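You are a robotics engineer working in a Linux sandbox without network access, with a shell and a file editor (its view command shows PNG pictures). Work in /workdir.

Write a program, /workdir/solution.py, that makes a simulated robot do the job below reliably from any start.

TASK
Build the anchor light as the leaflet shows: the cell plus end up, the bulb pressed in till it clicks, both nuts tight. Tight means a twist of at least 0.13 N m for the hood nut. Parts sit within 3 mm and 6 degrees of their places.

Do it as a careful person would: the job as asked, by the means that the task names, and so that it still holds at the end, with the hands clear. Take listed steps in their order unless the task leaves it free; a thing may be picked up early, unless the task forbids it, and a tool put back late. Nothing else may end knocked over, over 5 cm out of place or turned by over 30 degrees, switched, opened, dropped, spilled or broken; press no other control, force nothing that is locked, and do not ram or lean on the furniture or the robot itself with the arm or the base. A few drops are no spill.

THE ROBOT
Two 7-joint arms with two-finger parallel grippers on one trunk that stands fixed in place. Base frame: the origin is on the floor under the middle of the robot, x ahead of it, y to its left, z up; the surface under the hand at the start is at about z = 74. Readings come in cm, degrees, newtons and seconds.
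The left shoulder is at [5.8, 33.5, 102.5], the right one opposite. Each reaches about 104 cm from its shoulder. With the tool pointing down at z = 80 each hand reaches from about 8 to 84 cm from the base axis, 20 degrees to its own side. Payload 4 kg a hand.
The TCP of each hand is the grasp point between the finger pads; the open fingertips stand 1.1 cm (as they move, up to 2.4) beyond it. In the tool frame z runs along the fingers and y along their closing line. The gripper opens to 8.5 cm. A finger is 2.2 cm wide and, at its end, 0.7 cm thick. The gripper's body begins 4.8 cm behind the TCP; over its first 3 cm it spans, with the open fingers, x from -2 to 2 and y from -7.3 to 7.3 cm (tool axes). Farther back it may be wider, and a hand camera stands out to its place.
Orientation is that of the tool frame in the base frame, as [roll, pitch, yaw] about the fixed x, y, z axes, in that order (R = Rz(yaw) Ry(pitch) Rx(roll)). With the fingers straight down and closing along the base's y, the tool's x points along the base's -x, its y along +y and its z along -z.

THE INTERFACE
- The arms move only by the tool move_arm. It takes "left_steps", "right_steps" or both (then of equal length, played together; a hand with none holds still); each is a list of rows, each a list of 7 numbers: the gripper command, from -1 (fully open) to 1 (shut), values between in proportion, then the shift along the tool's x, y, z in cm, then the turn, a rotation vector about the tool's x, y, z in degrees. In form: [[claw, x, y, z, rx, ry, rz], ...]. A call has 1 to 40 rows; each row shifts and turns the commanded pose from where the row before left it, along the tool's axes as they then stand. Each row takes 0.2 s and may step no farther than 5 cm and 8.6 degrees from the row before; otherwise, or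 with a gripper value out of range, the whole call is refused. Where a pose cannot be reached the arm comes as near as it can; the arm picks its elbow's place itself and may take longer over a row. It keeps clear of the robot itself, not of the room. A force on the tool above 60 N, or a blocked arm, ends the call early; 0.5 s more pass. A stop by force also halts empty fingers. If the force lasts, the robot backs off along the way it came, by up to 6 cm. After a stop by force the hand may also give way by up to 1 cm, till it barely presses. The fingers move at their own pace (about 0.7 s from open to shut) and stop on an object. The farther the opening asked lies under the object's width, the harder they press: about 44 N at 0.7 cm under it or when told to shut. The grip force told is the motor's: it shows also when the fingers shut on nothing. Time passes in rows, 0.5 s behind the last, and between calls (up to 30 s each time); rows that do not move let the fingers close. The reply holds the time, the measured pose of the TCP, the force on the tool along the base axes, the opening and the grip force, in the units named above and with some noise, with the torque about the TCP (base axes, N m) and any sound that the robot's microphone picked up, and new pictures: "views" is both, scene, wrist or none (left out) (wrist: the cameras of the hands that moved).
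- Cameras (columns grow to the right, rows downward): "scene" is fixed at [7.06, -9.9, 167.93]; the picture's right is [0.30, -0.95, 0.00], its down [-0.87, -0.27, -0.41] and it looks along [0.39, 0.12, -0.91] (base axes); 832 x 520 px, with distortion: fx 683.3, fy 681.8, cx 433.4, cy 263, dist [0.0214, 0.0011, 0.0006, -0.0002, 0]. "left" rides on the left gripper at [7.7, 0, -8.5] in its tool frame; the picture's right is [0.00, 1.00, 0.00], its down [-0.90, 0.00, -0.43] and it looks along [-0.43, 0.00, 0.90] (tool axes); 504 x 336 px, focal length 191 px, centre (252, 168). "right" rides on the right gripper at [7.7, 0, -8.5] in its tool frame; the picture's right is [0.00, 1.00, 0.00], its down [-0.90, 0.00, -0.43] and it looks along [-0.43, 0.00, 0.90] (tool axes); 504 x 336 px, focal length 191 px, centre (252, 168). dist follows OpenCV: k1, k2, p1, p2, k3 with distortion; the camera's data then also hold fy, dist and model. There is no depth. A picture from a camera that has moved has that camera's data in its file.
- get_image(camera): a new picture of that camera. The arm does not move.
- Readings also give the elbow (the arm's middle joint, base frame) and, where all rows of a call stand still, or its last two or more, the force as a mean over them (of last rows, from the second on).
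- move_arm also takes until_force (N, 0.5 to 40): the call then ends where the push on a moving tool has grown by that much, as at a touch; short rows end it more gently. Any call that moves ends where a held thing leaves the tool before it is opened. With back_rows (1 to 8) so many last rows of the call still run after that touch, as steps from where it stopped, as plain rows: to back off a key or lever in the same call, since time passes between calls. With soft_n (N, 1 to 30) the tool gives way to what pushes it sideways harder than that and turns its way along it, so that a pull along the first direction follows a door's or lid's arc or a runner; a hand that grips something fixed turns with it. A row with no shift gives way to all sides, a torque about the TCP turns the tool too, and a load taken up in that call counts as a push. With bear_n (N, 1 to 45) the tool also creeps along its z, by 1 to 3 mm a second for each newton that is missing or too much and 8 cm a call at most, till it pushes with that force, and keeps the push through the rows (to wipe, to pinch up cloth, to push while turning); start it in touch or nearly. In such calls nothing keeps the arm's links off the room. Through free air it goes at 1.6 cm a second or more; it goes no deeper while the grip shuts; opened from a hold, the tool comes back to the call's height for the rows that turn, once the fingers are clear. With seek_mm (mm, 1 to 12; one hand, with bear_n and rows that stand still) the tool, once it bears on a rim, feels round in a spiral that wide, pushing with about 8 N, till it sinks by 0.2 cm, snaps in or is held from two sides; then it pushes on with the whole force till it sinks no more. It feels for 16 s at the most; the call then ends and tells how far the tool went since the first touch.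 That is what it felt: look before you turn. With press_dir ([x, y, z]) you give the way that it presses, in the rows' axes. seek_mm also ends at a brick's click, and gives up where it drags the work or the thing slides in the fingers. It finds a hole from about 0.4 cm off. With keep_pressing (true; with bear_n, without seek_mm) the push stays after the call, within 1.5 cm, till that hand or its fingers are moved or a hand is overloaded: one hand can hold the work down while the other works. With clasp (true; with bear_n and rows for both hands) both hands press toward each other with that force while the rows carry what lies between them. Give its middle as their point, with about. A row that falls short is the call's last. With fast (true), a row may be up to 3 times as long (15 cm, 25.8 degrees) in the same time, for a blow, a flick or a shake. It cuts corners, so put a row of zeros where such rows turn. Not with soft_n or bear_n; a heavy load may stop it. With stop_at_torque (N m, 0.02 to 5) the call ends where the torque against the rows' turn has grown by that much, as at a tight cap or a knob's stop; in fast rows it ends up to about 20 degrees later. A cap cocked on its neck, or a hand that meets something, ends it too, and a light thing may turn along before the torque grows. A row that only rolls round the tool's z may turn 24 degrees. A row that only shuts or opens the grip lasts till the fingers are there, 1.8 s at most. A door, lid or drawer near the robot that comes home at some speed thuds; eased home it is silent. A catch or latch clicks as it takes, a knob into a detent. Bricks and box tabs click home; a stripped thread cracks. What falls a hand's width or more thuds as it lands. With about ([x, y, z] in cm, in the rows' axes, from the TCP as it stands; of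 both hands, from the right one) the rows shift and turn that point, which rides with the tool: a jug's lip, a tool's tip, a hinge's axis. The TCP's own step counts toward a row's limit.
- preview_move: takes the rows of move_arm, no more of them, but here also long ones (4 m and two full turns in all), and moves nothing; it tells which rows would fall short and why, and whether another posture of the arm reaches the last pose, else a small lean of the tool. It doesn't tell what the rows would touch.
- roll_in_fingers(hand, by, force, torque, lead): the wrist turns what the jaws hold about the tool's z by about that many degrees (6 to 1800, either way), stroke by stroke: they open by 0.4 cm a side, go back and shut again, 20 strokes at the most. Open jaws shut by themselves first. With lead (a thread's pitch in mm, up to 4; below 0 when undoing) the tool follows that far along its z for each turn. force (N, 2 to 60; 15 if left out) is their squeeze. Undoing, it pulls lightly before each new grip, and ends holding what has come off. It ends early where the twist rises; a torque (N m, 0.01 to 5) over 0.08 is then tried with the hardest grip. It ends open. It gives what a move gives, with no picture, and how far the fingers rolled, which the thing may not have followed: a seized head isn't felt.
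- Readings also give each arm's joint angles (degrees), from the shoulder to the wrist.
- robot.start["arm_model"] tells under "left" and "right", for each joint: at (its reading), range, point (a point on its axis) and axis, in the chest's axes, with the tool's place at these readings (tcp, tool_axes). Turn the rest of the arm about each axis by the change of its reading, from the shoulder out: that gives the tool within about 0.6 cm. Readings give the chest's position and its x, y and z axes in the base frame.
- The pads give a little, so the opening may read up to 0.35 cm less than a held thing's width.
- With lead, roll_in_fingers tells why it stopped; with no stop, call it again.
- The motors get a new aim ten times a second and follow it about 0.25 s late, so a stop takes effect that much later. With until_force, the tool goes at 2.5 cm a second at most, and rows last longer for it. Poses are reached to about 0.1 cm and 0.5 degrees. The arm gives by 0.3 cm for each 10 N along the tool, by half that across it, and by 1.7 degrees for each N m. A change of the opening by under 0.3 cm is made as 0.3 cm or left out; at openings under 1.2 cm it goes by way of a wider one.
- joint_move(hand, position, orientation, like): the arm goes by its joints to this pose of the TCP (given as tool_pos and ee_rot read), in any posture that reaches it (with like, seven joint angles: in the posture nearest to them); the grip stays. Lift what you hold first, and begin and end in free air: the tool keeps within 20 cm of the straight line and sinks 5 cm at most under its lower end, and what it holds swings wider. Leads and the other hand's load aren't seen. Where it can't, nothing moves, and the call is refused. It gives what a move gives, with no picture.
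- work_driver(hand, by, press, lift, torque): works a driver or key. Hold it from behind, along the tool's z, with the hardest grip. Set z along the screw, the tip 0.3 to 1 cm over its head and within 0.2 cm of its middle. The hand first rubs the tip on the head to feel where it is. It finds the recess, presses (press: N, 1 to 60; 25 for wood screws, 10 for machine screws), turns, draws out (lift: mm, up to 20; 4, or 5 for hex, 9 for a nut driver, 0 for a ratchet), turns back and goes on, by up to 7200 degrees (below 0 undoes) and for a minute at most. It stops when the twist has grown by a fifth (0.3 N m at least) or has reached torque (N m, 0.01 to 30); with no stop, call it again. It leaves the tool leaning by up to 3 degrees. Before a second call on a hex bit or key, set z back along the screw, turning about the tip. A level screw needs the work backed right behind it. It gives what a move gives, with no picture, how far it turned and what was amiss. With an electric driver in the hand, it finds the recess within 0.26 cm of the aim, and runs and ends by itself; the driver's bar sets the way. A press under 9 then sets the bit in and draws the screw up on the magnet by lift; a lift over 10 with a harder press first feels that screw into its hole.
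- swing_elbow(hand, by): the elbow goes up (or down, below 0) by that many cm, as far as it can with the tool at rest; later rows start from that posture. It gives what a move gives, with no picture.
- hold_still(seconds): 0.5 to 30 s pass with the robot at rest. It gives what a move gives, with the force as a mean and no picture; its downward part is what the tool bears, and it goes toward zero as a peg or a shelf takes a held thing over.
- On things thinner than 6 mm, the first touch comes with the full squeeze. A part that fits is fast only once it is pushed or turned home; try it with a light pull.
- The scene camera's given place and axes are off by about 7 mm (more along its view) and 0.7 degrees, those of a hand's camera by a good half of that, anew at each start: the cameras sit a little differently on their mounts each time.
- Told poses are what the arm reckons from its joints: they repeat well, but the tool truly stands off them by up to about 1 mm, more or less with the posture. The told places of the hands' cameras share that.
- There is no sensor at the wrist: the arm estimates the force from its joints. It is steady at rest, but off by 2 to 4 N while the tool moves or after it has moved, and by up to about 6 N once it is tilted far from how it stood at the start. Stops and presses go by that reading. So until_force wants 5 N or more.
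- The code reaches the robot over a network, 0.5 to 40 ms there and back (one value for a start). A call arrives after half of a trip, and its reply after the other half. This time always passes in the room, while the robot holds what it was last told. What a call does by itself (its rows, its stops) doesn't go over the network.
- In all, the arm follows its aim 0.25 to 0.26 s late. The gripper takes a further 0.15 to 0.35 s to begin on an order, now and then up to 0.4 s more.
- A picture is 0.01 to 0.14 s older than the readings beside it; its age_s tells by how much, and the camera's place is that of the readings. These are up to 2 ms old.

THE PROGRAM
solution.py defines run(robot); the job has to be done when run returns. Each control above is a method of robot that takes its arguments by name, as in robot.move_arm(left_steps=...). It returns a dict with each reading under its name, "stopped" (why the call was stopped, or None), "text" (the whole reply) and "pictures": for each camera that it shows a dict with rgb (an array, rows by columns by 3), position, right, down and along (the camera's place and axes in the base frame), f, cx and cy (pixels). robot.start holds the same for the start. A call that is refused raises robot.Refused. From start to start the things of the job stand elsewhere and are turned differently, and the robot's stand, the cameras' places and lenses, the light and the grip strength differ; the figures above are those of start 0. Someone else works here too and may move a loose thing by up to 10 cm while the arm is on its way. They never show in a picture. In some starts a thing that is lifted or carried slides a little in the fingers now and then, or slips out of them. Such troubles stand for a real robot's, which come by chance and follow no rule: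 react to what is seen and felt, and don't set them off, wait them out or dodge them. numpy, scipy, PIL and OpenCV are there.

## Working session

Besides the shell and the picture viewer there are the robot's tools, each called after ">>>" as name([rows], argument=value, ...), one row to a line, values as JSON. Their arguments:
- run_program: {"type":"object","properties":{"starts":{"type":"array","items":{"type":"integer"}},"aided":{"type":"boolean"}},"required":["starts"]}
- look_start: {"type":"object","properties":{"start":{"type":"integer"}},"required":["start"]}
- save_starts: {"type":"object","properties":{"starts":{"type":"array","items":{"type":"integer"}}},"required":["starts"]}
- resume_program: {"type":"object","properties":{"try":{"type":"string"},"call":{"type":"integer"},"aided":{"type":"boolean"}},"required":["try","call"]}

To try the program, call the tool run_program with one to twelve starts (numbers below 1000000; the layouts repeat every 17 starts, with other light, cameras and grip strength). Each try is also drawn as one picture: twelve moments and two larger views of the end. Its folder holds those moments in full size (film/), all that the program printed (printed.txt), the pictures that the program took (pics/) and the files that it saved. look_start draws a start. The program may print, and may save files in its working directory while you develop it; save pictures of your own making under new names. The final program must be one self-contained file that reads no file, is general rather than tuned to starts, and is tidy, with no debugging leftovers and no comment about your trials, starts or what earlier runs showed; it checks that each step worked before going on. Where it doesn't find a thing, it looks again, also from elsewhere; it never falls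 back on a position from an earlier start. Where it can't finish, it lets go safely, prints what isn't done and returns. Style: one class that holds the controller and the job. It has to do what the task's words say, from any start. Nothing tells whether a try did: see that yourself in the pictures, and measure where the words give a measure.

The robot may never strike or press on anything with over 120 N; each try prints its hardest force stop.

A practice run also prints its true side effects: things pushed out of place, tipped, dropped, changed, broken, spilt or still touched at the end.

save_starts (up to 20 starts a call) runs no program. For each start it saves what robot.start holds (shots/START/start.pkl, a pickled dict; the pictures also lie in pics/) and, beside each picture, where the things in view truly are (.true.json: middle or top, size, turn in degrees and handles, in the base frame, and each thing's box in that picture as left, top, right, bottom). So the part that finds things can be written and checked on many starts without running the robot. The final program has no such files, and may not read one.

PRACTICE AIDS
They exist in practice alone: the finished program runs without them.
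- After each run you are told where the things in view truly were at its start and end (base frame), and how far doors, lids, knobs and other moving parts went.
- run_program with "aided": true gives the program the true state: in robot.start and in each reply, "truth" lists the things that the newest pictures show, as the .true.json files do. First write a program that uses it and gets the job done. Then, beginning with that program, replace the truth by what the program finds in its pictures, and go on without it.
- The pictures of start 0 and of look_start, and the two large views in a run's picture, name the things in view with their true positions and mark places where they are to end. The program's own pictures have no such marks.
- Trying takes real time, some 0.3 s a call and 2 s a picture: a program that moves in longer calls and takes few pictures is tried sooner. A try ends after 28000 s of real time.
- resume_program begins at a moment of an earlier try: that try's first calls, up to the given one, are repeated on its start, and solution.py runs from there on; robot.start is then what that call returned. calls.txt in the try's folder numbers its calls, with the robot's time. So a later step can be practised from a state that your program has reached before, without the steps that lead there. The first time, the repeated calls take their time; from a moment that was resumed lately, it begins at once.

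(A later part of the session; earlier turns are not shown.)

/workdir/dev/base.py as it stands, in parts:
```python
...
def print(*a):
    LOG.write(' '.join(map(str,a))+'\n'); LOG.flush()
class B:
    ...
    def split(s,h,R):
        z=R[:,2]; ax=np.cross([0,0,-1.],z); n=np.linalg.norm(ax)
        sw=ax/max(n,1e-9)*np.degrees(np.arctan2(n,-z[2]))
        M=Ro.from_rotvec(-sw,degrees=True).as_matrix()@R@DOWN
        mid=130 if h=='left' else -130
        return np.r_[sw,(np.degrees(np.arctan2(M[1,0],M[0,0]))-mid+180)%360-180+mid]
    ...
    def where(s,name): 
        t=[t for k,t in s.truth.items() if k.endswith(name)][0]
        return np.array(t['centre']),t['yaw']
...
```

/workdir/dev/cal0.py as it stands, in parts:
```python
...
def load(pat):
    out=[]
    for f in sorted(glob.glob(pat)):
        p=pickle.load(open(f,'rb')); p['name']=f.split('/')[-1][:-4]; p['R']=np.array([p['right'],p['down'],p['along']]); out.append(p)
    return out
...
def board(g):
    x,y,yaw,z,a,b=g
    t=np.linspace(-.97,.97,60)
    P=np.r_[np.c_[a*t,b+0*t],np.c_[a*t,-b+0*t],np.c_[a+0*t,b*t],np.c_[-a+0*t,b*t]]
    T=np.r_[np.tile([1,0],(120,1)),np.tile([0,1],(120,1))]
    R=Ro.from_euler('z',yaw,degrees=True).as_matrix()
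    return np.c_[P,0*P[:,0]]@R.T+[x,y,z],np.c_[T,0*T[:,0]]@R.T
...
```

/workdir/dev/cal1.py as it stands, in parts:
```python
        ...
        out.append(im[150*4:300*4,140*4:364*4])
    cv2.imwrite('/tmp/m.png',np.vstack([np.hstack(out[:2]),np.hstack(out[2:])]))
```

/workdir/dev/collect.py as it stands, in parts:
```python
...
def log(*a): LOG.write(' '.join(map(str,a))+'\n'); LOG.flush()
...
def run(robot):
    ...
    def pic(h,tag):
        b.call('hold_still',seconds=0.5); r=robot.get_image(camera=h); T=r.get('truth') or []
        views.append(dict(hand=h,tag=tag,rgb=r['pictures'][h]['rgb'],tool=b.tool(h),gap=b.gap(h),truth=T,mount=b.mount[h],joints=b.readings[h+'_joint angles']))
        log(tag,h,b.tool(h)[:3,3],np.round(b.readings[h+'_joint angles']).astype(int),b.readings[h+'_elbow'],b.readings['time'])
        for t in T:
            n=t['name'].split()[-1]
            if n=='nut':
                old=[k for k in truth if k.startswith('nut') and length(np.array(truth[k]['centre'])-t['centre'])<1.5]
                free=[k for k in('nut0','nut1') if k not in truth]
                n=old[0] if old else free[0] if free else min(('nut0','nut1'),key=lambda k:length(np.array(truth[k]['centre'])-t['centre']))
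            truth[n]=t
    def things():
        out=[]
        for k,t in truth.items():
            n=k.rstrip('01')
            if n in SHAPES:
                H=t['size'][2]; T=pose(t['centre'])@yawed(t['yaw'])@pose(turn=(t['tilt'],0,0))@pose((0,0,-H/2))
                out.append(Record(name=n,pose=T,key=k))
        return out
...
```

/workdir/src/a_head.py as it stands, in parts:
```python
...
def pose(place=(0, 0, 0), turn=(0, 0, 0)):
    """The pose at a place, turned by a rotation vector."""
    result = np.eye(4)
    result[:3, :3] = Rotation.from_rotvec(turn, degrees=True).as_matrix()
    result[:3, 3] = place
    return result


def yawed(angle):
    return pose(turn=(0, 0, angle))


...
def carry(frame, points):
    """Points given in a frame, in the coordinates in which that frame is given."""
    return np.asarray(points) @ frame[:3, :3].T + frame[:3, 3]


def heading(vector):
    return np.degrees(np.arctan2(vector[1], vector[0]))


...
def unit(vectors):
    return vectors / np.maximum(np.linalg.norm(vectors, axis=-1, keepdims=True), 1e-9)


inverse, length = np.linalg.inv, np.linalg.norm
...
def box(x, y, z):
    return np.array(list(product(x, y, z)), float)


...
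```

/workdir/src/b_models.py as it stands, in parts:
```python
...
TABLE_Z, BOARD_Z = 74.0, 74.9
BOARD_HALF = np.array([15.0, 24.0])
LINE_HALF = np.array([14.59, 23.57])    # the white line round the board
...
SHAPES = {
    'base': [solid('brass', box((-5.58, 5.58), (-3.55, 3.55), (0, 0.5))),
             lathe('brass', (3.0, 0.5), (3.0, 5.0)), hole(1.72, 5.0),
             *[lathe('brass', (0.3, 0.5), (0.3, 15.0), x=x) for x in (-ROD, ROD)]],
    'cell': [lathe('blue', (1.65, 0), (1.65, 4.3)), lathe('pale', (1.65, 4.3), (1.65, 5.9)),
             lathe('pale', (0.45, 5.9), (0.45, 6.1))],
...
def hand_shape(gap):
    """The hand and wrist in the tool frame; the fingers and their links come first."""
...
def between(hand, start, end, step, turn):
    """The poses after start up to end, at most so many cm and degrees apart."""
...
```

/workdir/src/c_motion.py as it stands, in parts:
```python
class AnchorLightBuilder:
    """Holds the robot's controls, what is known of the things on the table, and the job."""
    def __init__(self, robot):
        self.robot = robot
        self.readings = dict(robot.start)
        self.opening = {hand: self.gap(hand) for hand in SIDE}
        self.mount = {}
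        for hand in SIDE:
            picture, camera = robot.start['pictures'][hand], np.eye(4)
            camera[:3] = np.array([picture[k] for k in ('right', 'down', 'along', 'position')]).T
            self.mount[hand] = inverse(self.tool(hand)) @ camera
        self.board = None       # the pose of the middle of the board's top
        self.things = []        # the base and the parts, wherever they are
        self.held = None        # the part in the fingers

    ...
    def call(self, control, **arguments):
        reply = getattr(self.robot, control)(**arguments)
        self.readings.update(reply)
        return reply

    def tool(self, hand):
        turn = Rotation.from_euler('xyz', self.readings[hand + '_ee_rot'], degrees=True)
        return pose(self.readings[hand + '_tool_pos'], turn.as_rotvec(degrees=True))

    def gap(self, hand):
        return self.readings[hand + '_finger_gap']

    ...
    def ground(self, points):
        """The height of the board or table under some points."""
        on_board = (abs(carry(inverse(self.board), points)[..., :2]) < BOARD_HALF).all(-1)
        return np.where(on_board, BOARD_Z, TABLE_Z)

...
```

>>> run_program(starts=[26,27,29,30,31,32,33], aided=true)

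```text
start 26: the program ran to its end; ended at 104 s after 88 calls; force stops 0; side effects: none; picture: runs/016_start26/film.png
truly, at the start (base frame, cm): blue cell middle [40.9, 18.5, 77.9], turned -179.0 degrees; lamp deck middle [64.1, 21.9, 76.9], turned 167.0 degrees; ribbed lens middle [43.8, -10.9, 78.0], turned 91.0 degrees; lamp hood middle [64.1, 7.5, 76.7], turned 39.0 degrees; yellow bulb middle [55.5, 28.1, 75.8], turned -62.0 degrees; hood nut middle [47.6, -27.8, 75.0], turned 25.0 degrees; hood nut middle [65.5, -3.1, 75.9], turned 136.0 degrees; anchor light base middle [51.5, 5.0, 82.4], turned -90.0 degrees; anchor light kit board middle [51.5, 5.0, 74.8], turned -90.0 degrees; anchor light leaflet middle [81.0, 5.0, 87.3], turned -90.0 degrees
truly, at the end (base frame, cm): blue cell middle [40.9, 18.5, 77.9], turned -179.0 degrees; lamp deck middle [64.1, 21.9, 76.9], turned 167.0 degrees; ribbed lens middle [43.8, -10.9, 78.0], turned 91.0 degrees; lamp hood middle [64.1, 7.5, 76.7], turned 39.0 degrees; yellow bulb middle [55.5, 28.1, 75.8], turned -62.0 degrees; hood nut middle [47.6, -27.8, 75.0], turned 25.0 degrees; hood nut middle [65.5, -3.1, 75.9], turned 136.0 degrees; anchor light base middle [51.5, 5.0, 82.4], turned -90.0 degrees; anchor light kit board middle [51.5, 5.0, 74.8], turned -90.0 degrees; anchor light leaflet middle [81.0, 5.0, 87.3], turned -90.0 degrees

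start 27: the program ran to its end; ended at 100 s after 85 calls; force stops 0; side effects: none; picture: runs/016_start27/film.png
truly, at the start (base frame, cm): blue cell middle [41.1, 5.0, 77.9], turned -16.0 degrees; lamp deck middle [33.0, 10.1, 76.9], turned 106.0 degrees; ribbed lens middle [55.1, -15.4, 78.0], turned -78.0 degrees; lamp hood middle [41.7, -37.8, 75.8], turned 153.0 degrees; yellow bulb middle [43.6, 15.0, 75.8], turned -105.0 degrees; hood nut middle [57.7, -28.8, 75.9], turned 117.0 degrees; hood nut middle [61.0, 0.9, 75.9], turned -160.0 degrees; anchor light base middle [46.5, -5.0, 82.4], turned -90.0 degrees; anchor light kit board middle [46.5, -5.0, 74.8], turned -90.0 degrees; anchor light leaflet middle [75.5, -9.4, 87.3], turned -89.0 degrees
truly, at the end (base frame, cm): blue cell middle [41.1, 5.0, 77.9], turned -16.0 degrees; lamp deck middle [33.0, 10.1, 76.9], turned 106.0 degrees; ribbed lens middle [55.1, -15.4, 78.0], turned -78.0 degrees; lamp hood middle [41.7, -37.8, 75.8], turned 153.0 degrees; yellow bulb middle [43.6, 15.0, 75.8], turned -105.0 degrees; hood nut middle [57.7, -28.8, 75.9], turned 117.0 degrees; hood nut middle [61.0, 0.9, 75.9], turned -160.0 degrees; anchor light base middle [46.5, -5.0, 82.4], turned -90.0 degrees; anchor light kit board middle [46.5, -5.0, 74.8], turned -90.0 degrees; anchor light leaflet middle [75.5, -9.4, 87.3], turned -89.0 degrees; handwheel kit board middle [50.8, -5.0, 44.8], turned -90.0 degrees

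start 29: the program ran to its end; ended at 107 s after 85 calls; force stops 0; side effects: none; picture: runs/016_start29/film.png
truly, at the start (base frame, cm): blue cell middle [35.8, 21.3, 77.9], turned 16.0 degrees; lamp deck middle [48.5, 19.0, 76.9], turned 57.0 degrees; ribbed lens middle [49.1, -4.7, 78.0], turned -89.0 degrees; lamp hood middle [32.2, 6.6, 76.7], turned -85.0 degrees; yellow bulb middle [31.3, 32.7, 74.9], turned 135.0 degrees; hood nut middle [53.6, 1.7, 75.9], turned -156.0 degrees; hood nut middle [33.8, -22.4, 75.0], turned 82.0 degrees; anchor light leaflet middle [69.2, 5.9, 87.3], turned -89.0 degrees; anchor light base middle [41.5, 5.0, 82.4], turned -90.0 degrees; anchor light kit board middle [41.5, 5.0, 74.8], turned -90.0 degrees
truly, at the end (base frame, cm): blue cell middle [35.8, 21.3, 77.9], turned 16.0 degrees; lamp deck middle [48.5, 19.0, 76.9], turned 57.0 degrees; ribbed lens middle [49.1, -4.7, 78.0], turned -89.0 degrees; lamp hood middle [32.2, 6.6, 76.7], turned -85.0 degrees; yellow bulb middle [31.3, 32.7, 74.9], turned 135.0 degrees; hood nut middle [53.6, 1.7, 75.9], turned -156.0 degrees; hood nut middle [33.8, -22.4, 75.0], turned 82.0 degrees; anchor light base middle [41.5, 5.0, 82.4], turned -90.0 degrees; anchor light kit board middle [41.5, 5.0, 74.8], turned -90.0 degrees

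start 30: the program ran to its end; ended at 100 s after 83 calls; force stops 0; side effects: none; picture: runs/016_start30/film.png
truly, at the start (base frame, cm): blue cell middle [59.5, 20.7, 77.9], turned -23.0 degrees; lamp deck middle [47.1, 20.2, 76.9], turned 81.0 degrees; ribbed lens middle [37.2, -18.8, 78.0], turned -97.0 degrees; lamp hood middle [50.0, -11.4, 76.7], turned 29.0 degrees; yellow bulb middle [39.1, 35.1, 75.0], turned -56.0 degrees; hood nut middle [61.4, -2.3, 75.9], turned -176.0 degrees; hood nut middle [59.5, 5.1, 75.9], turned -79.0 degrees; anchor light base middle [46.5, 5.0, 82.4], turned -90.0 degrees; anchor light kit board middle [46.5, 5.0, 74.8], turned -90.0 degrees; anchor light leaflet middle [75.0, 8.3, 87.3], turned -89.0 degrees
truly, at the end (base frame, cm): blue cell middle [59.5, 20.7, 77.9], turned -23.0 degrees; lamp deck middle [47.1, 20.2, 76.9], turned 81.0 degrees; ribbed lens middle [37.2, -18.8, 78.0], turned -97.0 degrees; lamp hood middle [50.0, -11.4, 76.7], turned 29.0 degrees; yellow bulb middle [39.1, 35.1, 75.0], turned -56.0 degrees; hood nut middle [61.4, -2.3, 75.9], turned -176.0 degrees; hood nut middle [59.5, 5.1, 75.9], turned -79.0 degrees; anchor light base middle [46.5, 5.0, 82.4], turned -90.0 degrees; anchor light kit board middle [46.5, 5.0, 74.8], turned -90.0 degrees; anchor light leaflet middle [75.0, 8.3, 87.3], turned -89.0 degrees

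start 31: the program ran to its end; ended at 106 s after 85 calls; force stops 0; side effects: none; picture: runs/016_start31/film.png
truly, at the start (base frame, cm): blue cell middle [40.4, -0.7, 77.9], turned 159.0 degrees; lamp deck middle [55.3, 6.9, 76.9], turned -121.0 degrees; ribbed lens middle [59.2, -9.5, 78.0], turned -126.0 degrees; lamp hood middle [42.1, -21.3, 76.7], turned -177.0 degrees; yellow bulb middle [33.3, 12.2, 75.8], turned 49.0 degrees; hood nut middle [47.3, -32.2, 75.9], turned -121.0 degrees; hood nut middle [60.9, -35.8, 75.0], turned -11.0 degrees; anchor light base middle [46.5, -10.0, 82.4], turned -90.0 degrees; anchor light kit board middle [46.5, -10.0, 74.8], turned -90.0 degrees; anchor light leaflet middle [76.0, -10.0, 87.3], turned -90.0 degrees
truly, at the end (base frame, cm): blue cell middle [40.4, -0.7, 77.9], turned 159.0 degrees; lamp deck middle [55.3, 6.9, 76.9], turned -121.0 degrees; ribbed lens middle [59.2, -9.5, 78.0], turned -126.0 degrees; lamp hood middle [42.1, -21.3, 76.7], turned -177.0 degrees; yellow bulb middle [33.3, 12.2, 75.8], turned 49.0 degrees; hood nut middle [47.3, -32.2, 75.9], turned -121.0 degrees; hood nut middle [60.9, -35.8, 75.0], turned -11.0 degrees; anchor light base middle [46.5, -10.0, 82.4], turned -90.0 degrees; anchor light kit board middle [46.5, -10.0, 74.8], turned -90.0 degrees

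start 32: the program ran to its end; ended at 107 s after 83 calls; force stops 0; side effects: none; picture: runs/016_start32/film.png
truly, at the start (base frame, cm): blue cell middle [27.6, -12.7, 77.9], turned 103.0 degrees; lamp deck middle [29.9, 7.7, 76.9], turned 91.0 degrees; ribbed lens middle [35.5, -42.9, 77.1], turned 114.0 degrees; lamp hood middle [52.9, -17.7, 76.7], turned -154.0 degrees; yellow bulb middle [30.9, 21.4, 75.0], turned -46.0 degrees; hood nut middle [55.6, -26.1, 75.9], turned -19.0 degrees; hood nut middle [35.7, -28.1, 75.9], turned 89.0 degrees; anchor light leaflet middle [71.0, -10.0, 87.3], turned -90.0 degrees; anchor light base middle [41.5, -10.0, 82.4], turned -90.0 degrees; anchor light kit board middle [41.5, -10.0, 74.8], turned -90.0 degrees
truly, at the end (base frame, cm): blue cell middle [27.6, -12.7, 77.9], turned 103.0 degrees; lamp deck middle [29.9, 7.7, 76.9], turned 91.0 degrees; ribbed lens middle [35.5, -42.9, 77.1], turned 114.0 degrees; lamp hood middle [52.9, -17.7, 76.7], turned -154.0 degrees; yellow bulb middle [30.9, 21.4, 75.0], turned -46.0 degrees; hood nut middle [55.6, -26.1, 75.9], turned -19.0 degrees; hood nut middle [35.7, -28.1, 75.9], turned 89.0 degrees; anchor light base middle [41.5, -10.0, 82.4], turned -90.0 degrees; anchor light kit board middle [41.5, -10.0, 74.8], turned -90.0 degrees; anchor light leaflet middle [71.0, -10.0, 87.3], turned -90.0 degrees

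start 33: the program ran to its end; ended at 116 s after 85 calls; force stops 0; side effects: none; picture: runs/016_start33/film.png
truly, at the start (base frame, cm): blue cell middle [43.1, 18.6, 77.9], turned 10.0 degrees; lamp deck middle [55.1, 22.4, 76.9], turned -35.0 degrees; ribbed lens middle [47.0, -26.7, 77.1], turned 33.0 degrees; lamp hood middle [46.3, 3.8, 76.7], turned 0.0 degrees; yellow bulb middle [42.9, 31.3, 74.9], turned 130.0 degrees; hood nut middle [46.5, -5.7, 75.9], turned -118.0 degrees; hood nut middle [69.3, 11.7, 75.9], turned 78.0 degrees; anchor light base middle [56.5, 5.0, 82.4], turned -90.0 degrees; anchor light kit board middle [56.5, 5.0, 74.8], turned -90.0 degrees; anchor light leaflet middle [83.8, -5.2, 87.3], turned -89.0 degrees
truly, at the end (base frame, cm): blue cell middle [43.1, 18.6, 77.9], turned 10.0 degrees; lamp deck middle [55.1, 22.4, 76.9], turned -35.0 degrees; ribbed lens middle [47.0, -26.7, 77.1], turned 33.0 degrees; lamp hood middle [46.9, 9.2, 76.7], turned -2.0 degrees; yellow bulb middle [42.9, 31.3, 74.9], turned 130.0 degrees; hood nut middle [46.5, -5.7, 75.9], turned -118.0 degrees; hood nut middle [69.3, 11.7, 75.9], turned 78.0 degrees; anchor light base middle [56.5, 5.0, 82.4], turned -90.0 degrees; anchor light kit board middle [56.5, 5.0, 74.8], turned -90.0 degrees
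```

```bash
cd /workdir; grep "no plan" runs/01[456]*/log.txt; cat > dev/dat.py <<'E'
import glob,pickle,sys,time,numpy as np,cv2
np.set_printoptions(precision=2,suppress=True,linewidth=200)
FILES={int(f.split('start')[1].split('/')[0]):f for f in glob.glob('/workdir/runs/01[456]_start*/views.pkl')}
def data(s): return pickle.load(open(FILES[s],'rb'))['views']
def sheet(ims,cols,out='/tmp/m.png',labels=None):
    h=max(i.shape[0] for i in ims);w=max(i.shape[1] for i in ims)
    W=np.zeros((h*((len(ims)+cols-1)//cols),w*cols,3),np.uint8)
    for k,i in enumerate(ims):
        i=np.ascontiguousarray(i if i.ndim==3 else np.dstack([i]*3)).astype(np.uint8).copy()
        if labels: cv2.putText(i,str(labels[k]),(2,11),0,0.38,(255,0,255),1)
        W[k//cols*h:k//cols*h+i.shape[0],k%cols*w:k%cols*w+i.shape[1]]=i
    cv2.imwrite(out,W[:,:,::-1])
E
python3 - <<'E'
import sys; sys.path.insert(0,'dev')
from dat import *
ims=[];L=[]
for s,idx in ((19,(0,6,8)),(22,(0,1,3)),(27,(5,7,9)),(31,(2,4,8))):
    V=data(s)
    for i in idx: ims.append(V[i]['rgb'][::-1,::-1]);L.append(f'{s} {i}')
sheet(ims,3,labels=L)
E
```

```text
runs/015_start22/log.txt:no plan nut0
runs/016_start30/log.txt:no plan nut1
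runs/016_start32/log.txt:no plan bulb
```

View /tmp/m.png

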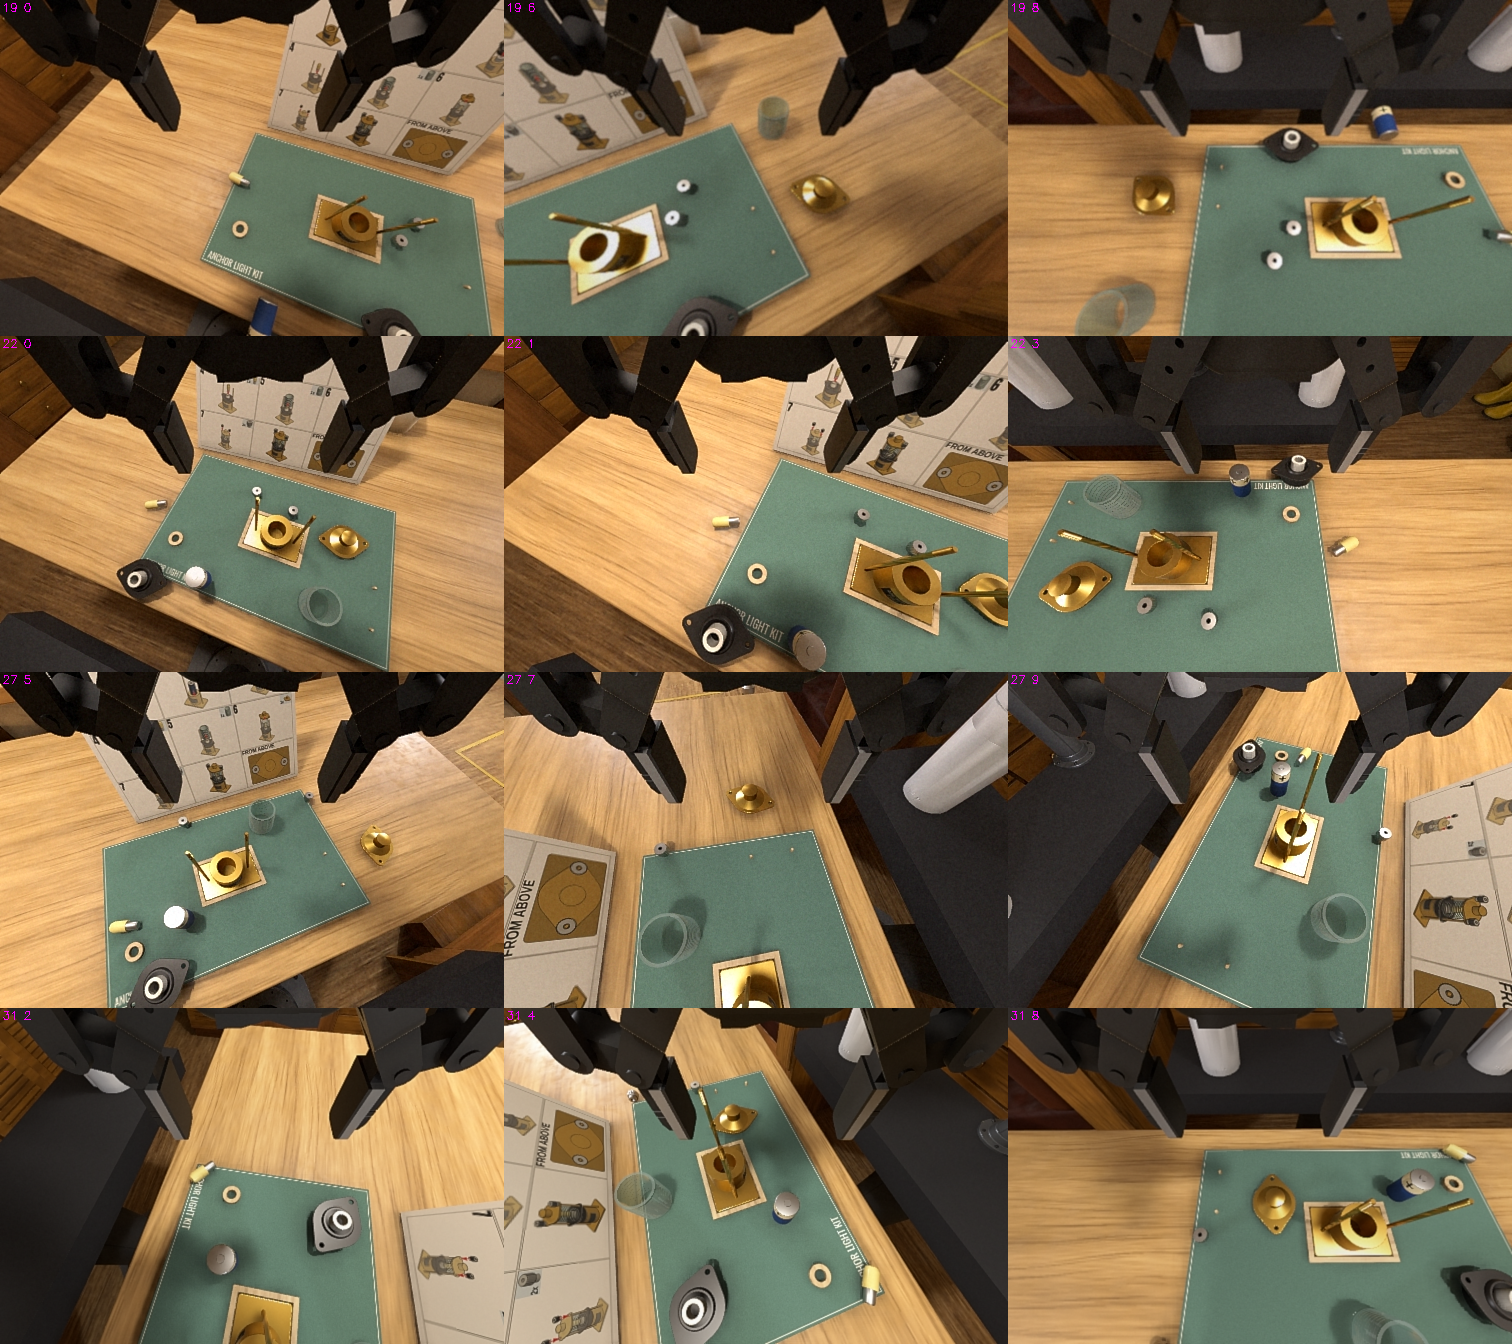

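```bash
cd /workdir; python3 - <<'E'
import sys; sys.path.insert(0,'dev')
from dat import *
exec(open('src/a_head.py').read())
ims=[];L=[]
for name,starts,half in (('cell',(19,28,17,22,27),52),('deck',(17,22,25,31,27),66),('hood',(17,19,25,31,27),66),('lens',(17,19,25,31,27),60),('bulb',(17,19,25,31,27),36),('nut',(17,31,25,29,27),22)):
  for s in starts:
    v=[v for v in data(s) if v['tag'].startswith(name) and v['tag'].endswith('near')]
    v=v[0] if not (s==31 and name=='nut') else v[0]
    t=min([t for t in v['truth'] if t['name'].endswith(name)],key=lambda t:length(t['centre']-v['tool'][:3,3]))
    q=carry(inverse(v['tool']@v['mount']),t['centre']);u=(q[:2]/q[2]*191.1+[252,168]).astype(int)
    ims.append(cv2.resize(v['rgb'][u[1]-half:u[1]+half,u[0]-half:u[0]+half][::-1,::-1],(264,264),interpolation=cv2.INTER_CUBIC));L.append(f'{s}')
sheet(ims,5,labels=L)
E
```

```text
(no output)
```

View /tmp/m.png

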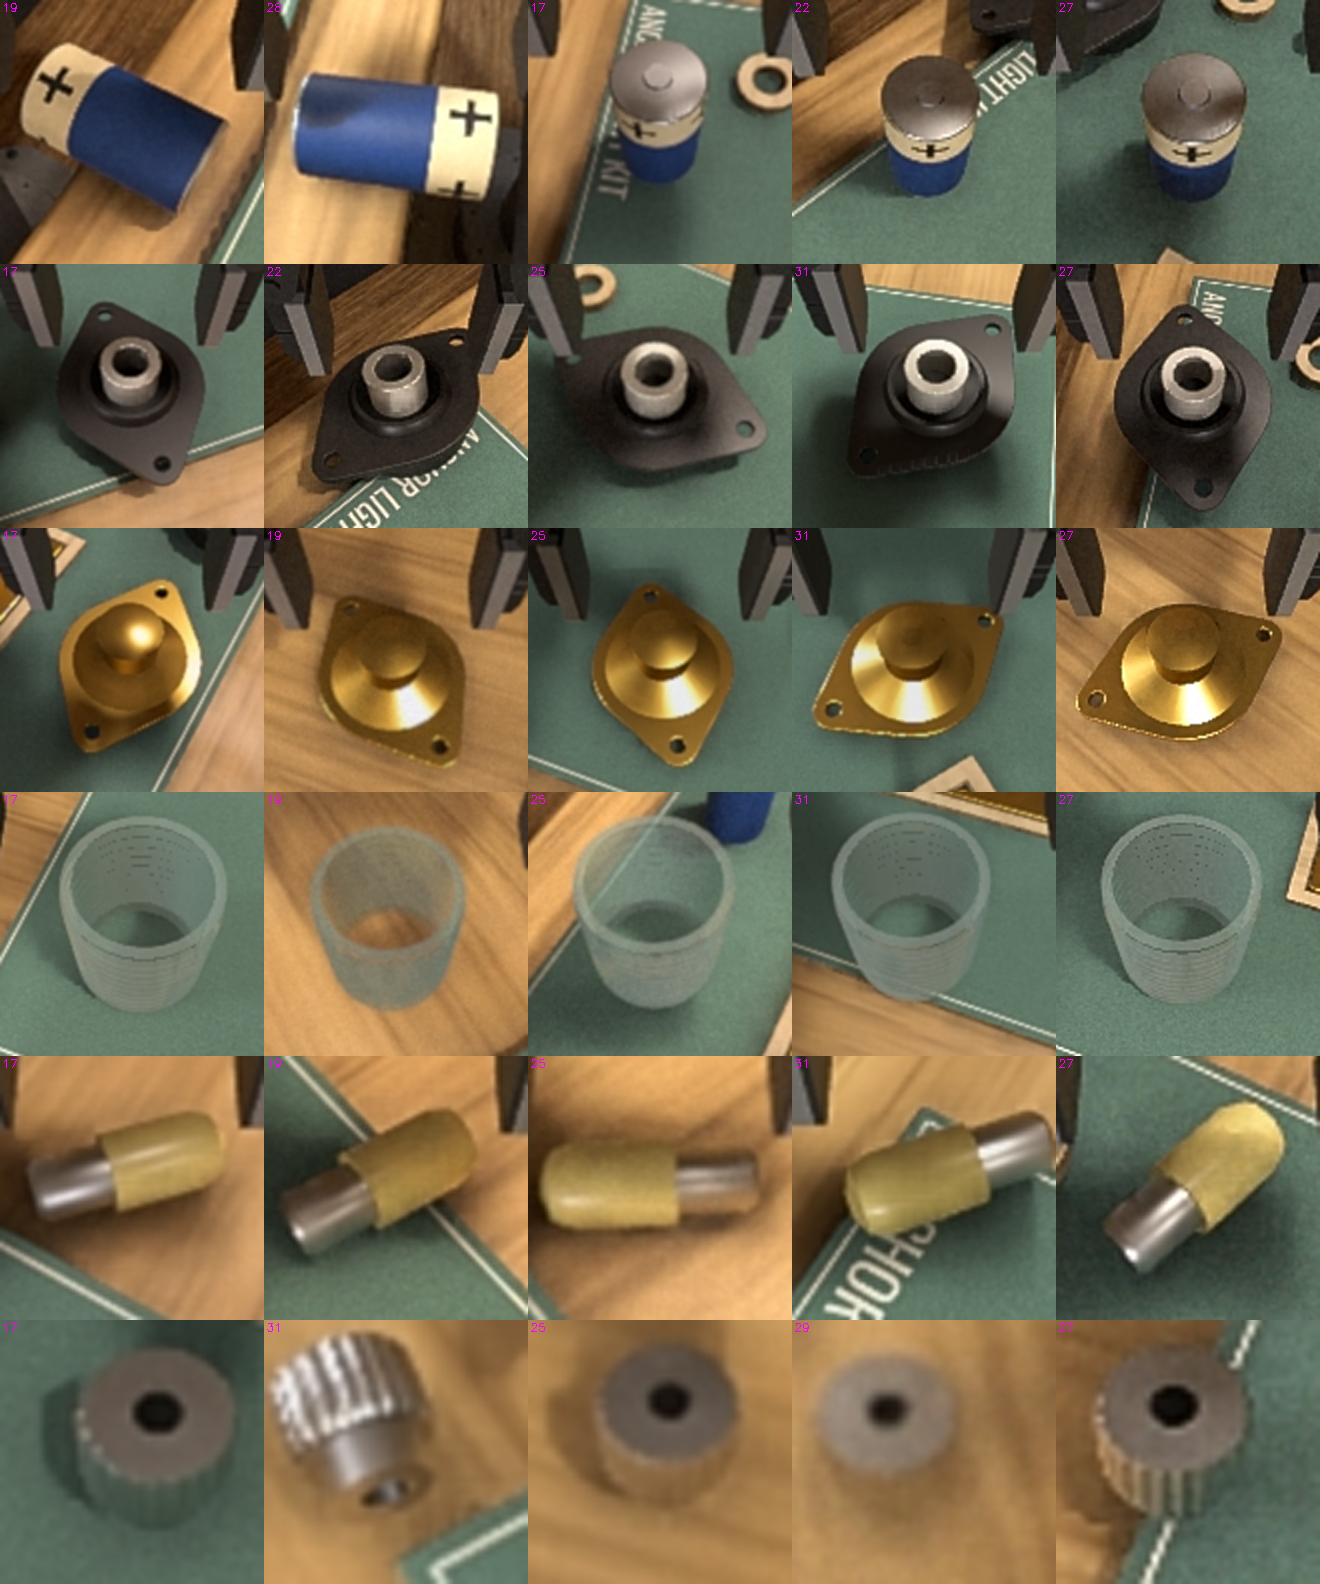

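```bash
cd /workdir; cat > src/d_calib.py <<'E'
    # --------------------------------------------------------------------------- the cameras

    def look(self, hand):
        """A picture from a hand's camera, with the hand at rest."""
        self.call('hold_still', seconds=0.5)
        picture = self.robot.get_image(camera=hand)['pictures'][hand]
        return Record(hand=hand, tool=self.tool(hand), gap=self.gap(hand), f=picture['f'],
                      centre=np.array([picture['cx'], picture['cy']]) - 0.5,
                      rgb=picture['rgb'].astype(np.float32), maps=None)

    def camera(self, view):
        return view.tool @ self.mount[view.hand]

    def pixels(self, view, points):
        seen = carry(inverse(self.camera(view)), points)
        return seen[..., :2] / np.maximum(seen[..., 2:], 0.01) * view.f + view.centre

    def across(self, view, points, steps):
        """Where the points of an edge lie in a picture, the edge's normals and its steps' lengths."""
        pixels = self.pixels(view, points)
        along = (self.pixels(view, points + 0.01 * steps) - pixels) * 100
        return pixels, unit(along)[..., ::-1] * (1, -1), length(along, axis=-1)

    def in_sight(self, view, points, things=()):
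        """Which points are in the picture and hidden neither by the fingers nor by some things."""
        pixels, eye = self.pixels(view, points), self.camera(view)[:3, 3]
        seen = ((pixels > 3) & (pixels < np.array(view.rgb.shape[1::-1]) - 4)).all(-1)
        screens = [(view.tool, hand_shape(round(view.gap, 1))[:5])]
        for frame, shape in screens + [(thing.pose, SHAPES[thing.name]) for thing in things]:
            back = inverse(frame)
            seen[seen] = ~hidden(carry(back, points[seen]), carry(back, eye), shape)
        return seen

    def find_board(self, view):
        """The board's rough pose from the green in a picture, or None."""
        cells = np.stack(np.meshgrid(np.arange(10, 100, 0.5), np.arange(-60, 60, 0.5), BOARD_Z), -1)
        cells = cells.reshape(240, 180, 3)
        red, green, blue = sample(view.rgb, self.pixels(view, cells)).transpose(2, 0, 1)
        seen = self.in_sight(view, cells.reshape(-1, 3)).reshape(cells.shape[:2])
        votes = np.where((green > 1.04 * red) & (green > blue), 1, -1).astype(np.float32) * seen
        offsets = np.stack(np.meshgrid(*[np.arange(-30, 30.1, 0.5)] * 2, 0), -1).reshape(121, 121, 3)
        best = 0.4, None
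        for yaw in range(-20, 21, 2):
            mask = (abs(carry(yawed(-yaw), offsets)[..., :2]) <= BOARD_HALF).all(-1)
            match = cv2.filter2D(votes, -1, (mask / mask.sum()).astype(np.float32),
                                 borderType=cv2.BORDER_CONSTANT)
            if match.max() > best[0]:
                best = match.max(), pose(cells.reshape(-1, 3)[match.argmax()], (0, 0, yaw))
        return best[1]

    def calibrate(self, hand, views):
        """Fits the board's pose and the camera's place on the hand to the board's white line."""
        edge, told, rough = np.linspace(-0.97, 0.97, 70), self.mount[hand], self.board
        line = np.vstack([box(edge, (-1, 1), (0,)), box((-1, 1), edge, (0,))]) * (*LINE_HALF, 0)
        steps = np.repeat([[1, 0, 0], [0, 1, 0]], 2 * len(edge), axis=0)

        def misses(values):
            self.mount[hand] = told @ pose(values[:3], values[3:6])
            self.board = rough @ pose((*values[6:8], 0), (0, 0, values[8]))
            return np.concatenate(
                [((self.pixels(view, carry(self.board, points)) - pixels) * normals).sum(1)
                 for view, points, pixels, normals in found] + [values[:6]])

        values = np.zeros(9)
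        for reach in (10, 7, 4, 3, 2, 2):
            found, points = [], carry(self.board, line)
            for view in views:
                pixels, normals, _ = self.across(view, points, steps @ self.board[:3, :3].T)
                offsets, strength = bright_line(view.rgb[..., 2], pixels, normals, reach)
                good = self.in_sight(view, points) & (strength > 8)
                found.append((view, line[good], (pixels + normals * offsets[:, None])[good],
                              normals[good]))
            values = least_squares(misses, values, loss='cauchy', f_scale=reach / 7).x
            errors = abs(misses(values))
        if len(errors) < 200 or np.median(errors) > 0.5:
            self.mount[hand], self.board = told, rough
            raise RuntimeError(f'the {hand} camera does not make out the line round the board')
        field = carry(self.board, box(*[np.linspace(-0.9, 0.9, 20)] * 2, (0,)) * (*BOARD_HALF, 0))
        self.green[hand] = np.median(np.vstack(
            [sample(view.rgb, self.pixels(view, field))[self.in_sight(view, field)]
             for view in views]), axis=0)
        return values, len(errors), np.median(errors)

E
cat > src/b2_image.py <<'E'
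# ---------------------------------------------------------------------------------- pictures

def sample(image, pixels):
    """An image's values at an array of (column, row) positions."""
    flat = np.asarray(pixels, np.float32).reshape(-1, 2)
    padded = np.resize(flat, (len(flat) // 1024 + 1, 1024, 2))
    values = cv2.remap(image, padded, None, cv2.INTER_LINEAR, borderMode=cv2.BORDER_REPLICATE)
    return values.reshape(-1, *image.shape[2:])[:len(flat)].reshape(*pixels.shape[:-1],
                                                                   *image.shape[2:])


def hidden(points, eye, shape):
    """Which points an eye cannot see because a solid of the shape lies between."""
    result = np.zeros(len(points), bool)
    for piece in shape:
        if piece.paint != 'hole':
            outside = points @ piece.planes[:, :3].T + piece.planes[:, 3] + 0.04
            rate = (eye - points) @ piece.planes[:, :3].T
            share = -outside / np.where(rate == 0, 1e-9, rate)
            result |= (np.where(rate < 0, share, 0).max(1, initial=0)
                       < np.where(rate >= 0, share, 1).min(1, initial=1))
    return result


def bright_line(image, pixels, normals, reach):
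    """How far along each normal a thin bright line lies, and how much brighter it is."""
    offsets = np.arange(-reach - 2, reach + 2.1, 0.25)
    places = pixels[:, None] + normals[:, None] * offsets[:, None]
    profile = sample(cv2.GaussianBlur(image, (0, 0), 0.7), places)
    ridge = profile[:, 8:-8] - np.maximum(profile[:, :-16], profile[:, 16:])
    weights = np.maximum(ridge - 0.3 * ridge.max(1, keepdims=True), 0) + 1e-9
    weights *= abs(offsets[8:-8] - offsets[8:-8][ridge.argmax(1), None]) < 1.5
    return weights @ offsets[8:-8] / weights.sum(1), ridge.max(1)


E
sed -i "s/        self.board = None       # the pose/        self.green = {}         # the board's colour in each camera, to balance its pictures by\n&/" src/c_motion.py
cat > dev/off.py <<'E'
import sys; sys.path.insert(0,'/workdir/dev')
from dat import *
import os
exec(''.join(open('/workdir/src/'+f).read() for f in sorted(os.listdir('/workdir/src')) if f.endswith('.py')))
def mk(v): return Record(hand=v['hand'],tool=v['tool'],gap=v['gap'],f=191.1,centre=np.array([251.5,167.5]),rgb=v['rgb'].astype(np.float32),maps=None,tag=v['tag'],truth=v['truth'])
def fake(mounts):
    b=AnchorLightBuilder.__new__(AnchorLightBuilder); b.mount=dict(mounts); b.green={}; b.board=None; b.things=[]; b.held=None; return b
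def setup(s,verbose=False):
    raw=data(s); V=[mk(v) for v in raw]; b=fake({v['hand']:v['mount'] for v in raw}); c=f'/tmp/cal{s}.pkl'
    if os.path.exists(c) and not verbose: b.mount,b.green,b.board=pickle.load(open(c,'rb')); return b,V
    b.board=b.find_board(V[0]); tb=[t for v in V for t in v.truth if t['name'].endswith('light kit board')][0]['centre']; out=[s,b.board[:2,3]-tb[:2],round(heading(b.board[:,0]))]
    for h,vs in(('left',V[:5]),('right',V[5:10])):
        x,n,e=b.calibrate(h,vs); out+=['|',x[:6],n,round(e,2),b.board[:2,3]-tb[:2],b.green[h].round()]
    if verbose: print(*out)
    pickle.dump((b.mount,b.green,b.board),open(c,'wb')); return b,V
def truths(views):
    out={}
    for v in views:
        for t in v.truth:
            n=t['name'].split()[-1]
            if n in SHAPES: out[n+(str(np.round(t['centre'][:2],-0).tolist()) if n=='nut' else '')]=t
    return [Record(name=t['name'].split()[-1],t=t,pose=pose(t['centre'])@yawed(t['yaw'])@pose(turn=(t['tilt'],0,0))@pose((0,0,-t['size'][2]/2))) for t in out.values()]
E
python3 - <<'E'
exec(open('dev/off.py').read())
t=time.time()
for s in sorted(FILES): setup(s,True)
print((time.time()-t)/17)
E
```

```text
17 [0.5 0. ] -2 | [-0.12 -0.43 -1.19  0.15  0.35 -0.4 ] 778 0.12 [0.1  0.01] [100. 118. 100.] | [ 0.37  0.07  0.51 -0.03 -0.26  0.21] 810 0.12 [ 0.09 -0.01] [101. 122. 102.]
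18 [0. 0.] 2 | [ 0.16 -0.09  0.27 -0.03 -0.35  0.3 ] 836 0.15 [ 0.02 -0.01] [ 95. 116.  96.] | [-0.34 -0.54 -0.2  -0.35 -0.15  0.09] 819 0.14 [ 0.04 -0.02] [ 96. 120. 104.]
19 [-0.5  0. ] -2 | [-0.29 -0.06  0.    0.    0.02 -0.4 ] 771 0.11 [0.05 0.04] [ 98. 115.  93.] | [-0.23  0.1  -0.28 -0.46  0.26  0.05] 785 0.12 [0.09 0.  ] [100. 121. 102.]
20 [-0.5 -0.5] -2 | [ 0.23  0.25  0.19 -0.05  0.14 -0.09] 726 0.12 [0.05 0.02] [ 97. 118. 100.] | [ 0.66  0.02 -0.24  0.17 -0.11 -0.23] 788 0.13 [ 0.19 -0.1 ] [ 94. 118.  98.]
21 [-1.  0.] -2 | [-0.21  0.28 -0.53 -0.13 -0.63  0.33] 813 0.13 [-0.02 -0.05] [106. 129. 109.] | [ 0.62 -0.19 -0.33  0.28  0.19 -0.13] 716 0.14 [0.01 0.08] [107. 135. 115.]
22 [ 0. -1.] -2 | [ 0.3   0.18 -0.77 -0.02  0.2   0.28] 869 0.1 [-0.1   0.02] [107. 127. 107.] | [0.32 0.38 0.42 0.39 0.23 0.37] 821 0.11 [ 0.06 -0.01] [ 82. 102.  86.]
23 [-0.5  0. ] 2 | [-0.2   0.27 -0.14 -0.06  0.17  0.21] 775 0.12 [ 0.02 -0.03] [143. 173. 148.] | [ 0.3   0.32 -0.24 -0.2  -0.04  0.08] 728 0.12 [0.1  0.05] [ 98. 121. 102.]
24 [ 0.  -0.5] 2 | [ 0.38  0.32  0.29  0.49 -0.19  0.34] 758 0.14 [0.15 0.  ] [ 97. 120. 101.] | [-0.36 -0.04 -0.65 -0.35  0.4  -0.6 ] 783 0.14 [-0.01  0.09] [112. 139. 117.]
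25 [-0.5  0. ] -2 | [-0.12  0.03  0.11 -0.02 -0.25  0.15] 724 0.12 [-0.04  0.06] [107. 126. 104.] | [ 0.14 -0.22 -1.07 -0.2  -0.13  0.14] 867 0.14 [-0.06 -0.02] [ 97. 120. 102.]
26 [-0.5  0. ] 2 | [ 0.37  0.09  0.75  0.06 -0.54 -0.51] 748 0.14 [0.06 0.1 ] [101. 121.  99.] | [-0.01  0.3   0.16 -0.19 -0.07  0.52] 805 0.11 [ 0.12 -0.03] [103. 124. 101.]
27 [-0.5 -0.5] -2 | [ 0.26  0.12  0.03 -0.12  0.11 -0.55] 768 0.15 [-0.04  0.04] [ 91. 109.  93.] | [-0.12 -0.19  0.05 -0.25 -0.22  0.07] 826 0.12 [0.03 0.02] [103. 127. 109.]
28 [-0.5 -1. ] -2 | [-0.09 -0.04 -1.   -0.53  0.13 -0.22] 745 0.13 [0.1  0.03] [ 99. 122. 103.] | [ 0.21  0.25  0.48 -0.02  0.08 -0.02] 716 0.12 [0.02 0.03] [108. 135. 115.]
29 [0. 0.] -2 | [-0.06  0.22  0.09  0.17  0.15 -0.01] 818 0.11 [-0.02  0.03] [ 90. 110.  92.] | [-0.36  0.08 -1.33  0.35 -0.15  0.67] 781 0.11 [ 0.08 -0.02] [ 94. 116. 100.]
30 [-0.5 -0.5] 2 | [-0.06  0.06  0.07 -0.17  0.02  0.49] 822 0.14 [-0.1  -0.05] [ 97. 120.  99.] | [-0.1   0.07 -0.2   0.49 -0.08 -0.26] 795 0.15 [-0.01 -0.16] [111. 140. 117.]
31 [ 0.5 -1. ] -2 | [ 0.51 -0.02  0.12  0.48  0.54  0.11] 807 0.15 [-0.09  0.09] [101. 125. 106.] | [-0.52 -0.12 -0.16  0.37  0.04  0.62] 799 0.15 [-0.02  0.  ] [ 96. 119. 101.]
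32 [ 0.  -0.5] -2 | [-0.1   0.08  0.22  0.43  0.36  0.26] 671 0.1 [0.04 0.04] [118. 137. 113.] | [-0.43  0.55 -0.82  0.31  0.03  0.4 ] 785 0.14 [0.01 0.01] [103. 125. 105.]
33 [-0.5 -0.5] -2 | [ 0.39  0.72 -0.01  0.17 -0.07 -0.08] 871 0.14 [-0.02  0.01] [115. 137. 110.] | [-0.08 -0.23 -1.18  0.23 -0.26 -0.36] 755 0.14 [ 0.02 -0.06] [ 91. 111.  93.]
0.29004352232989145
```

```bash
cd /workdir; cat > /tmp/col.py <<'E'
exec(open('dev/off.py').read())
S={}
def add(k,b,v,P):
    if len(P): S.setdefault(k,[]).append(sample(v.img,b.pixels(v,P))/b.green[v.hand]*[100,122,102])
for s in sorted(FILES):
    b,V=setup(s)
    for v in V:
        v.img=cv2.GaussianBlur(v.rgb,(0,0),.8); T=truths([v]); eye=b.camera(v)[:3,3]
        G=np.c_[np.random.uniform(-17,16,600),np.random.uniform(-38,38,600),np.zeros(600)]; P=carry(b.board,G); P[:,2]=b.ground(P)
        ok=b.in_sight(v,P,T)&(length(G[:,:2],axis=1)>8); on=(abs(G[:,:2])<BOARD_HALF-1.5).all(1); off=(abs(G[:,:2])>BOARD_HALF+1.5).any(1)
        add('board',b,v,P[ok&on]); add('wood',b,v,P[ok&off])
        for t in T:
            if t.name=='base' or (t.t['tilt']>5 and t.name!='bulb'): continue
            if t.name=='bulb':
                if length(eye-t.t['centre'])>35: continue
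                c=np.array(t.t['centre']); d=t.pose[:3,2]; ends=[c+d*k*(1.2+np.random.randn(20,1)*.25)+np.random.randn(20,3)*.2 for k in(1,-1)]
                y=[np.median((lambda q:np.log(q[:,1]/(q[:,2]+1)))(sample(v.img,b.pixels(v,e)))) for e in ends]
                if b.in_sight(v,np.vstack(ends)).all(): add('bulb yellow',b,v,ends[int(y[1]>y[0])]); add('bulb base',b,v,ends[int(y[1]<=y[0])])
                continue
            for i,p in enumerate(SHAPES[t.name]):
                if p.paint=='hole' and t.name!='nut': continue
                P=carry(t.pose,p.points); n=unit(p.left+p.right)@t.pose[:3,:3].T
                ok=~p.crease&((unit(eye-P)*n).sum(1)>.45)&(np.random.rand(len(P))<.2)
                if p.paint=='hole': ok&=length(p.points[:,:2],axis=1)<.15
                if t.name=='nut' and p.paint!='hole': ok&=length(p.points[:,:2],axis=1)>.5
                P=P[ok]
                if len(P): add(f'{t.name} {p.paint}',b,v,P[b.in_sight(v,P,T)])
S={k:np.vstack(x) for k,x in S.items()}; pickle.dump(S,open('/tmp/cols.pkl','wb'))
ims=[];L=[]
for k,c in sorted(S.items()):
    c=c+8; F=np.c_[np.log(c[:,0]/c[:,1]),np.log(c[:,2]/c[:,1]),np.log(c[:,1])]
    print(f'{k:12s}',len(c),np.percentile(F,10,axis=0),np.median(F,0),np.percentile(F,90,axis=0))
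    H=np.histogram2d(F[:,1],F[:,0],bins=110,range=((-1.5,1.1),(-.8,.9)))[0]; H=np.log1p(H/H.max()*100)/np.log(101)*255
    im=np.dstack([cv2.resize(H,(220,220),interpolation=0)]*3); im[int(1.5/2.6*220),:,1]=120; im[:,int(.8/1.7*220),1]=120; im[:,-1]=90; im[-1]=90; ims.append(im);L.append(k)
sheet(ims,6,labels=L)
E
python3 /tmp/col.py
```

```text
board        49566 [-0.21 -0.17  4.56] [-0.2  -0.16  4.87] [-0.17 -0.15  4.96]
bulb base    2180 [-0.18 -0.48  4.42] [ 0.02 -0.22  4.93] [ 0.21 -0.08  5.42]
bulb yellow  2180 [-0.12 -0.56  4.13] [ 0.08 -0.41  4.95] [ 0.24 -0.18  5.46]
cell blue    4115 [-0.42 -0.05  3.61] [-0.33  0.42  4.  ] [0.02 0.5  4.57]
cell pale    9099 [ 0.01 -0.29  4.45] [ 0.1  -0.14  4.92] [ 0.18 -0.04  5.43]
deck dark    18674 [-0.03 -0.2   3.61] [ 0.08 -0.11  4.34] [ 0.15 -0.07  4.9 ]
deck pale    6540 [ 0.   -0.18  4.14] [ 0.06 -0.1   5.08] [ 0.12 -0.04  5.48]
hood brass   32095 [ 0.09 -1.09  4.15] [ 0.3  -0.84  4.7 ] [ 0.4  -0.42  5.32]
lens glass   14691 [-0.16 -0.28  4.6 ] [-0.07 -0.16  4.83] [ 0.1  -0.11  4.98]
nut hole     483 [ 0.04 -0.24  3.38] [ 0.11 -0.14  4.29] [ 0.18 -0.05  4.96]
nut pale     10109 [-0.17 -0.26  4.31] [ 0.04 -0.15  4.81] [ 0.18 -0.07  5.33]
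wood         31081 [ 0.2  -0.51  4.85] [ 0.26 -0.45  5.14] [ 0.29 -0.37  5.27]
```

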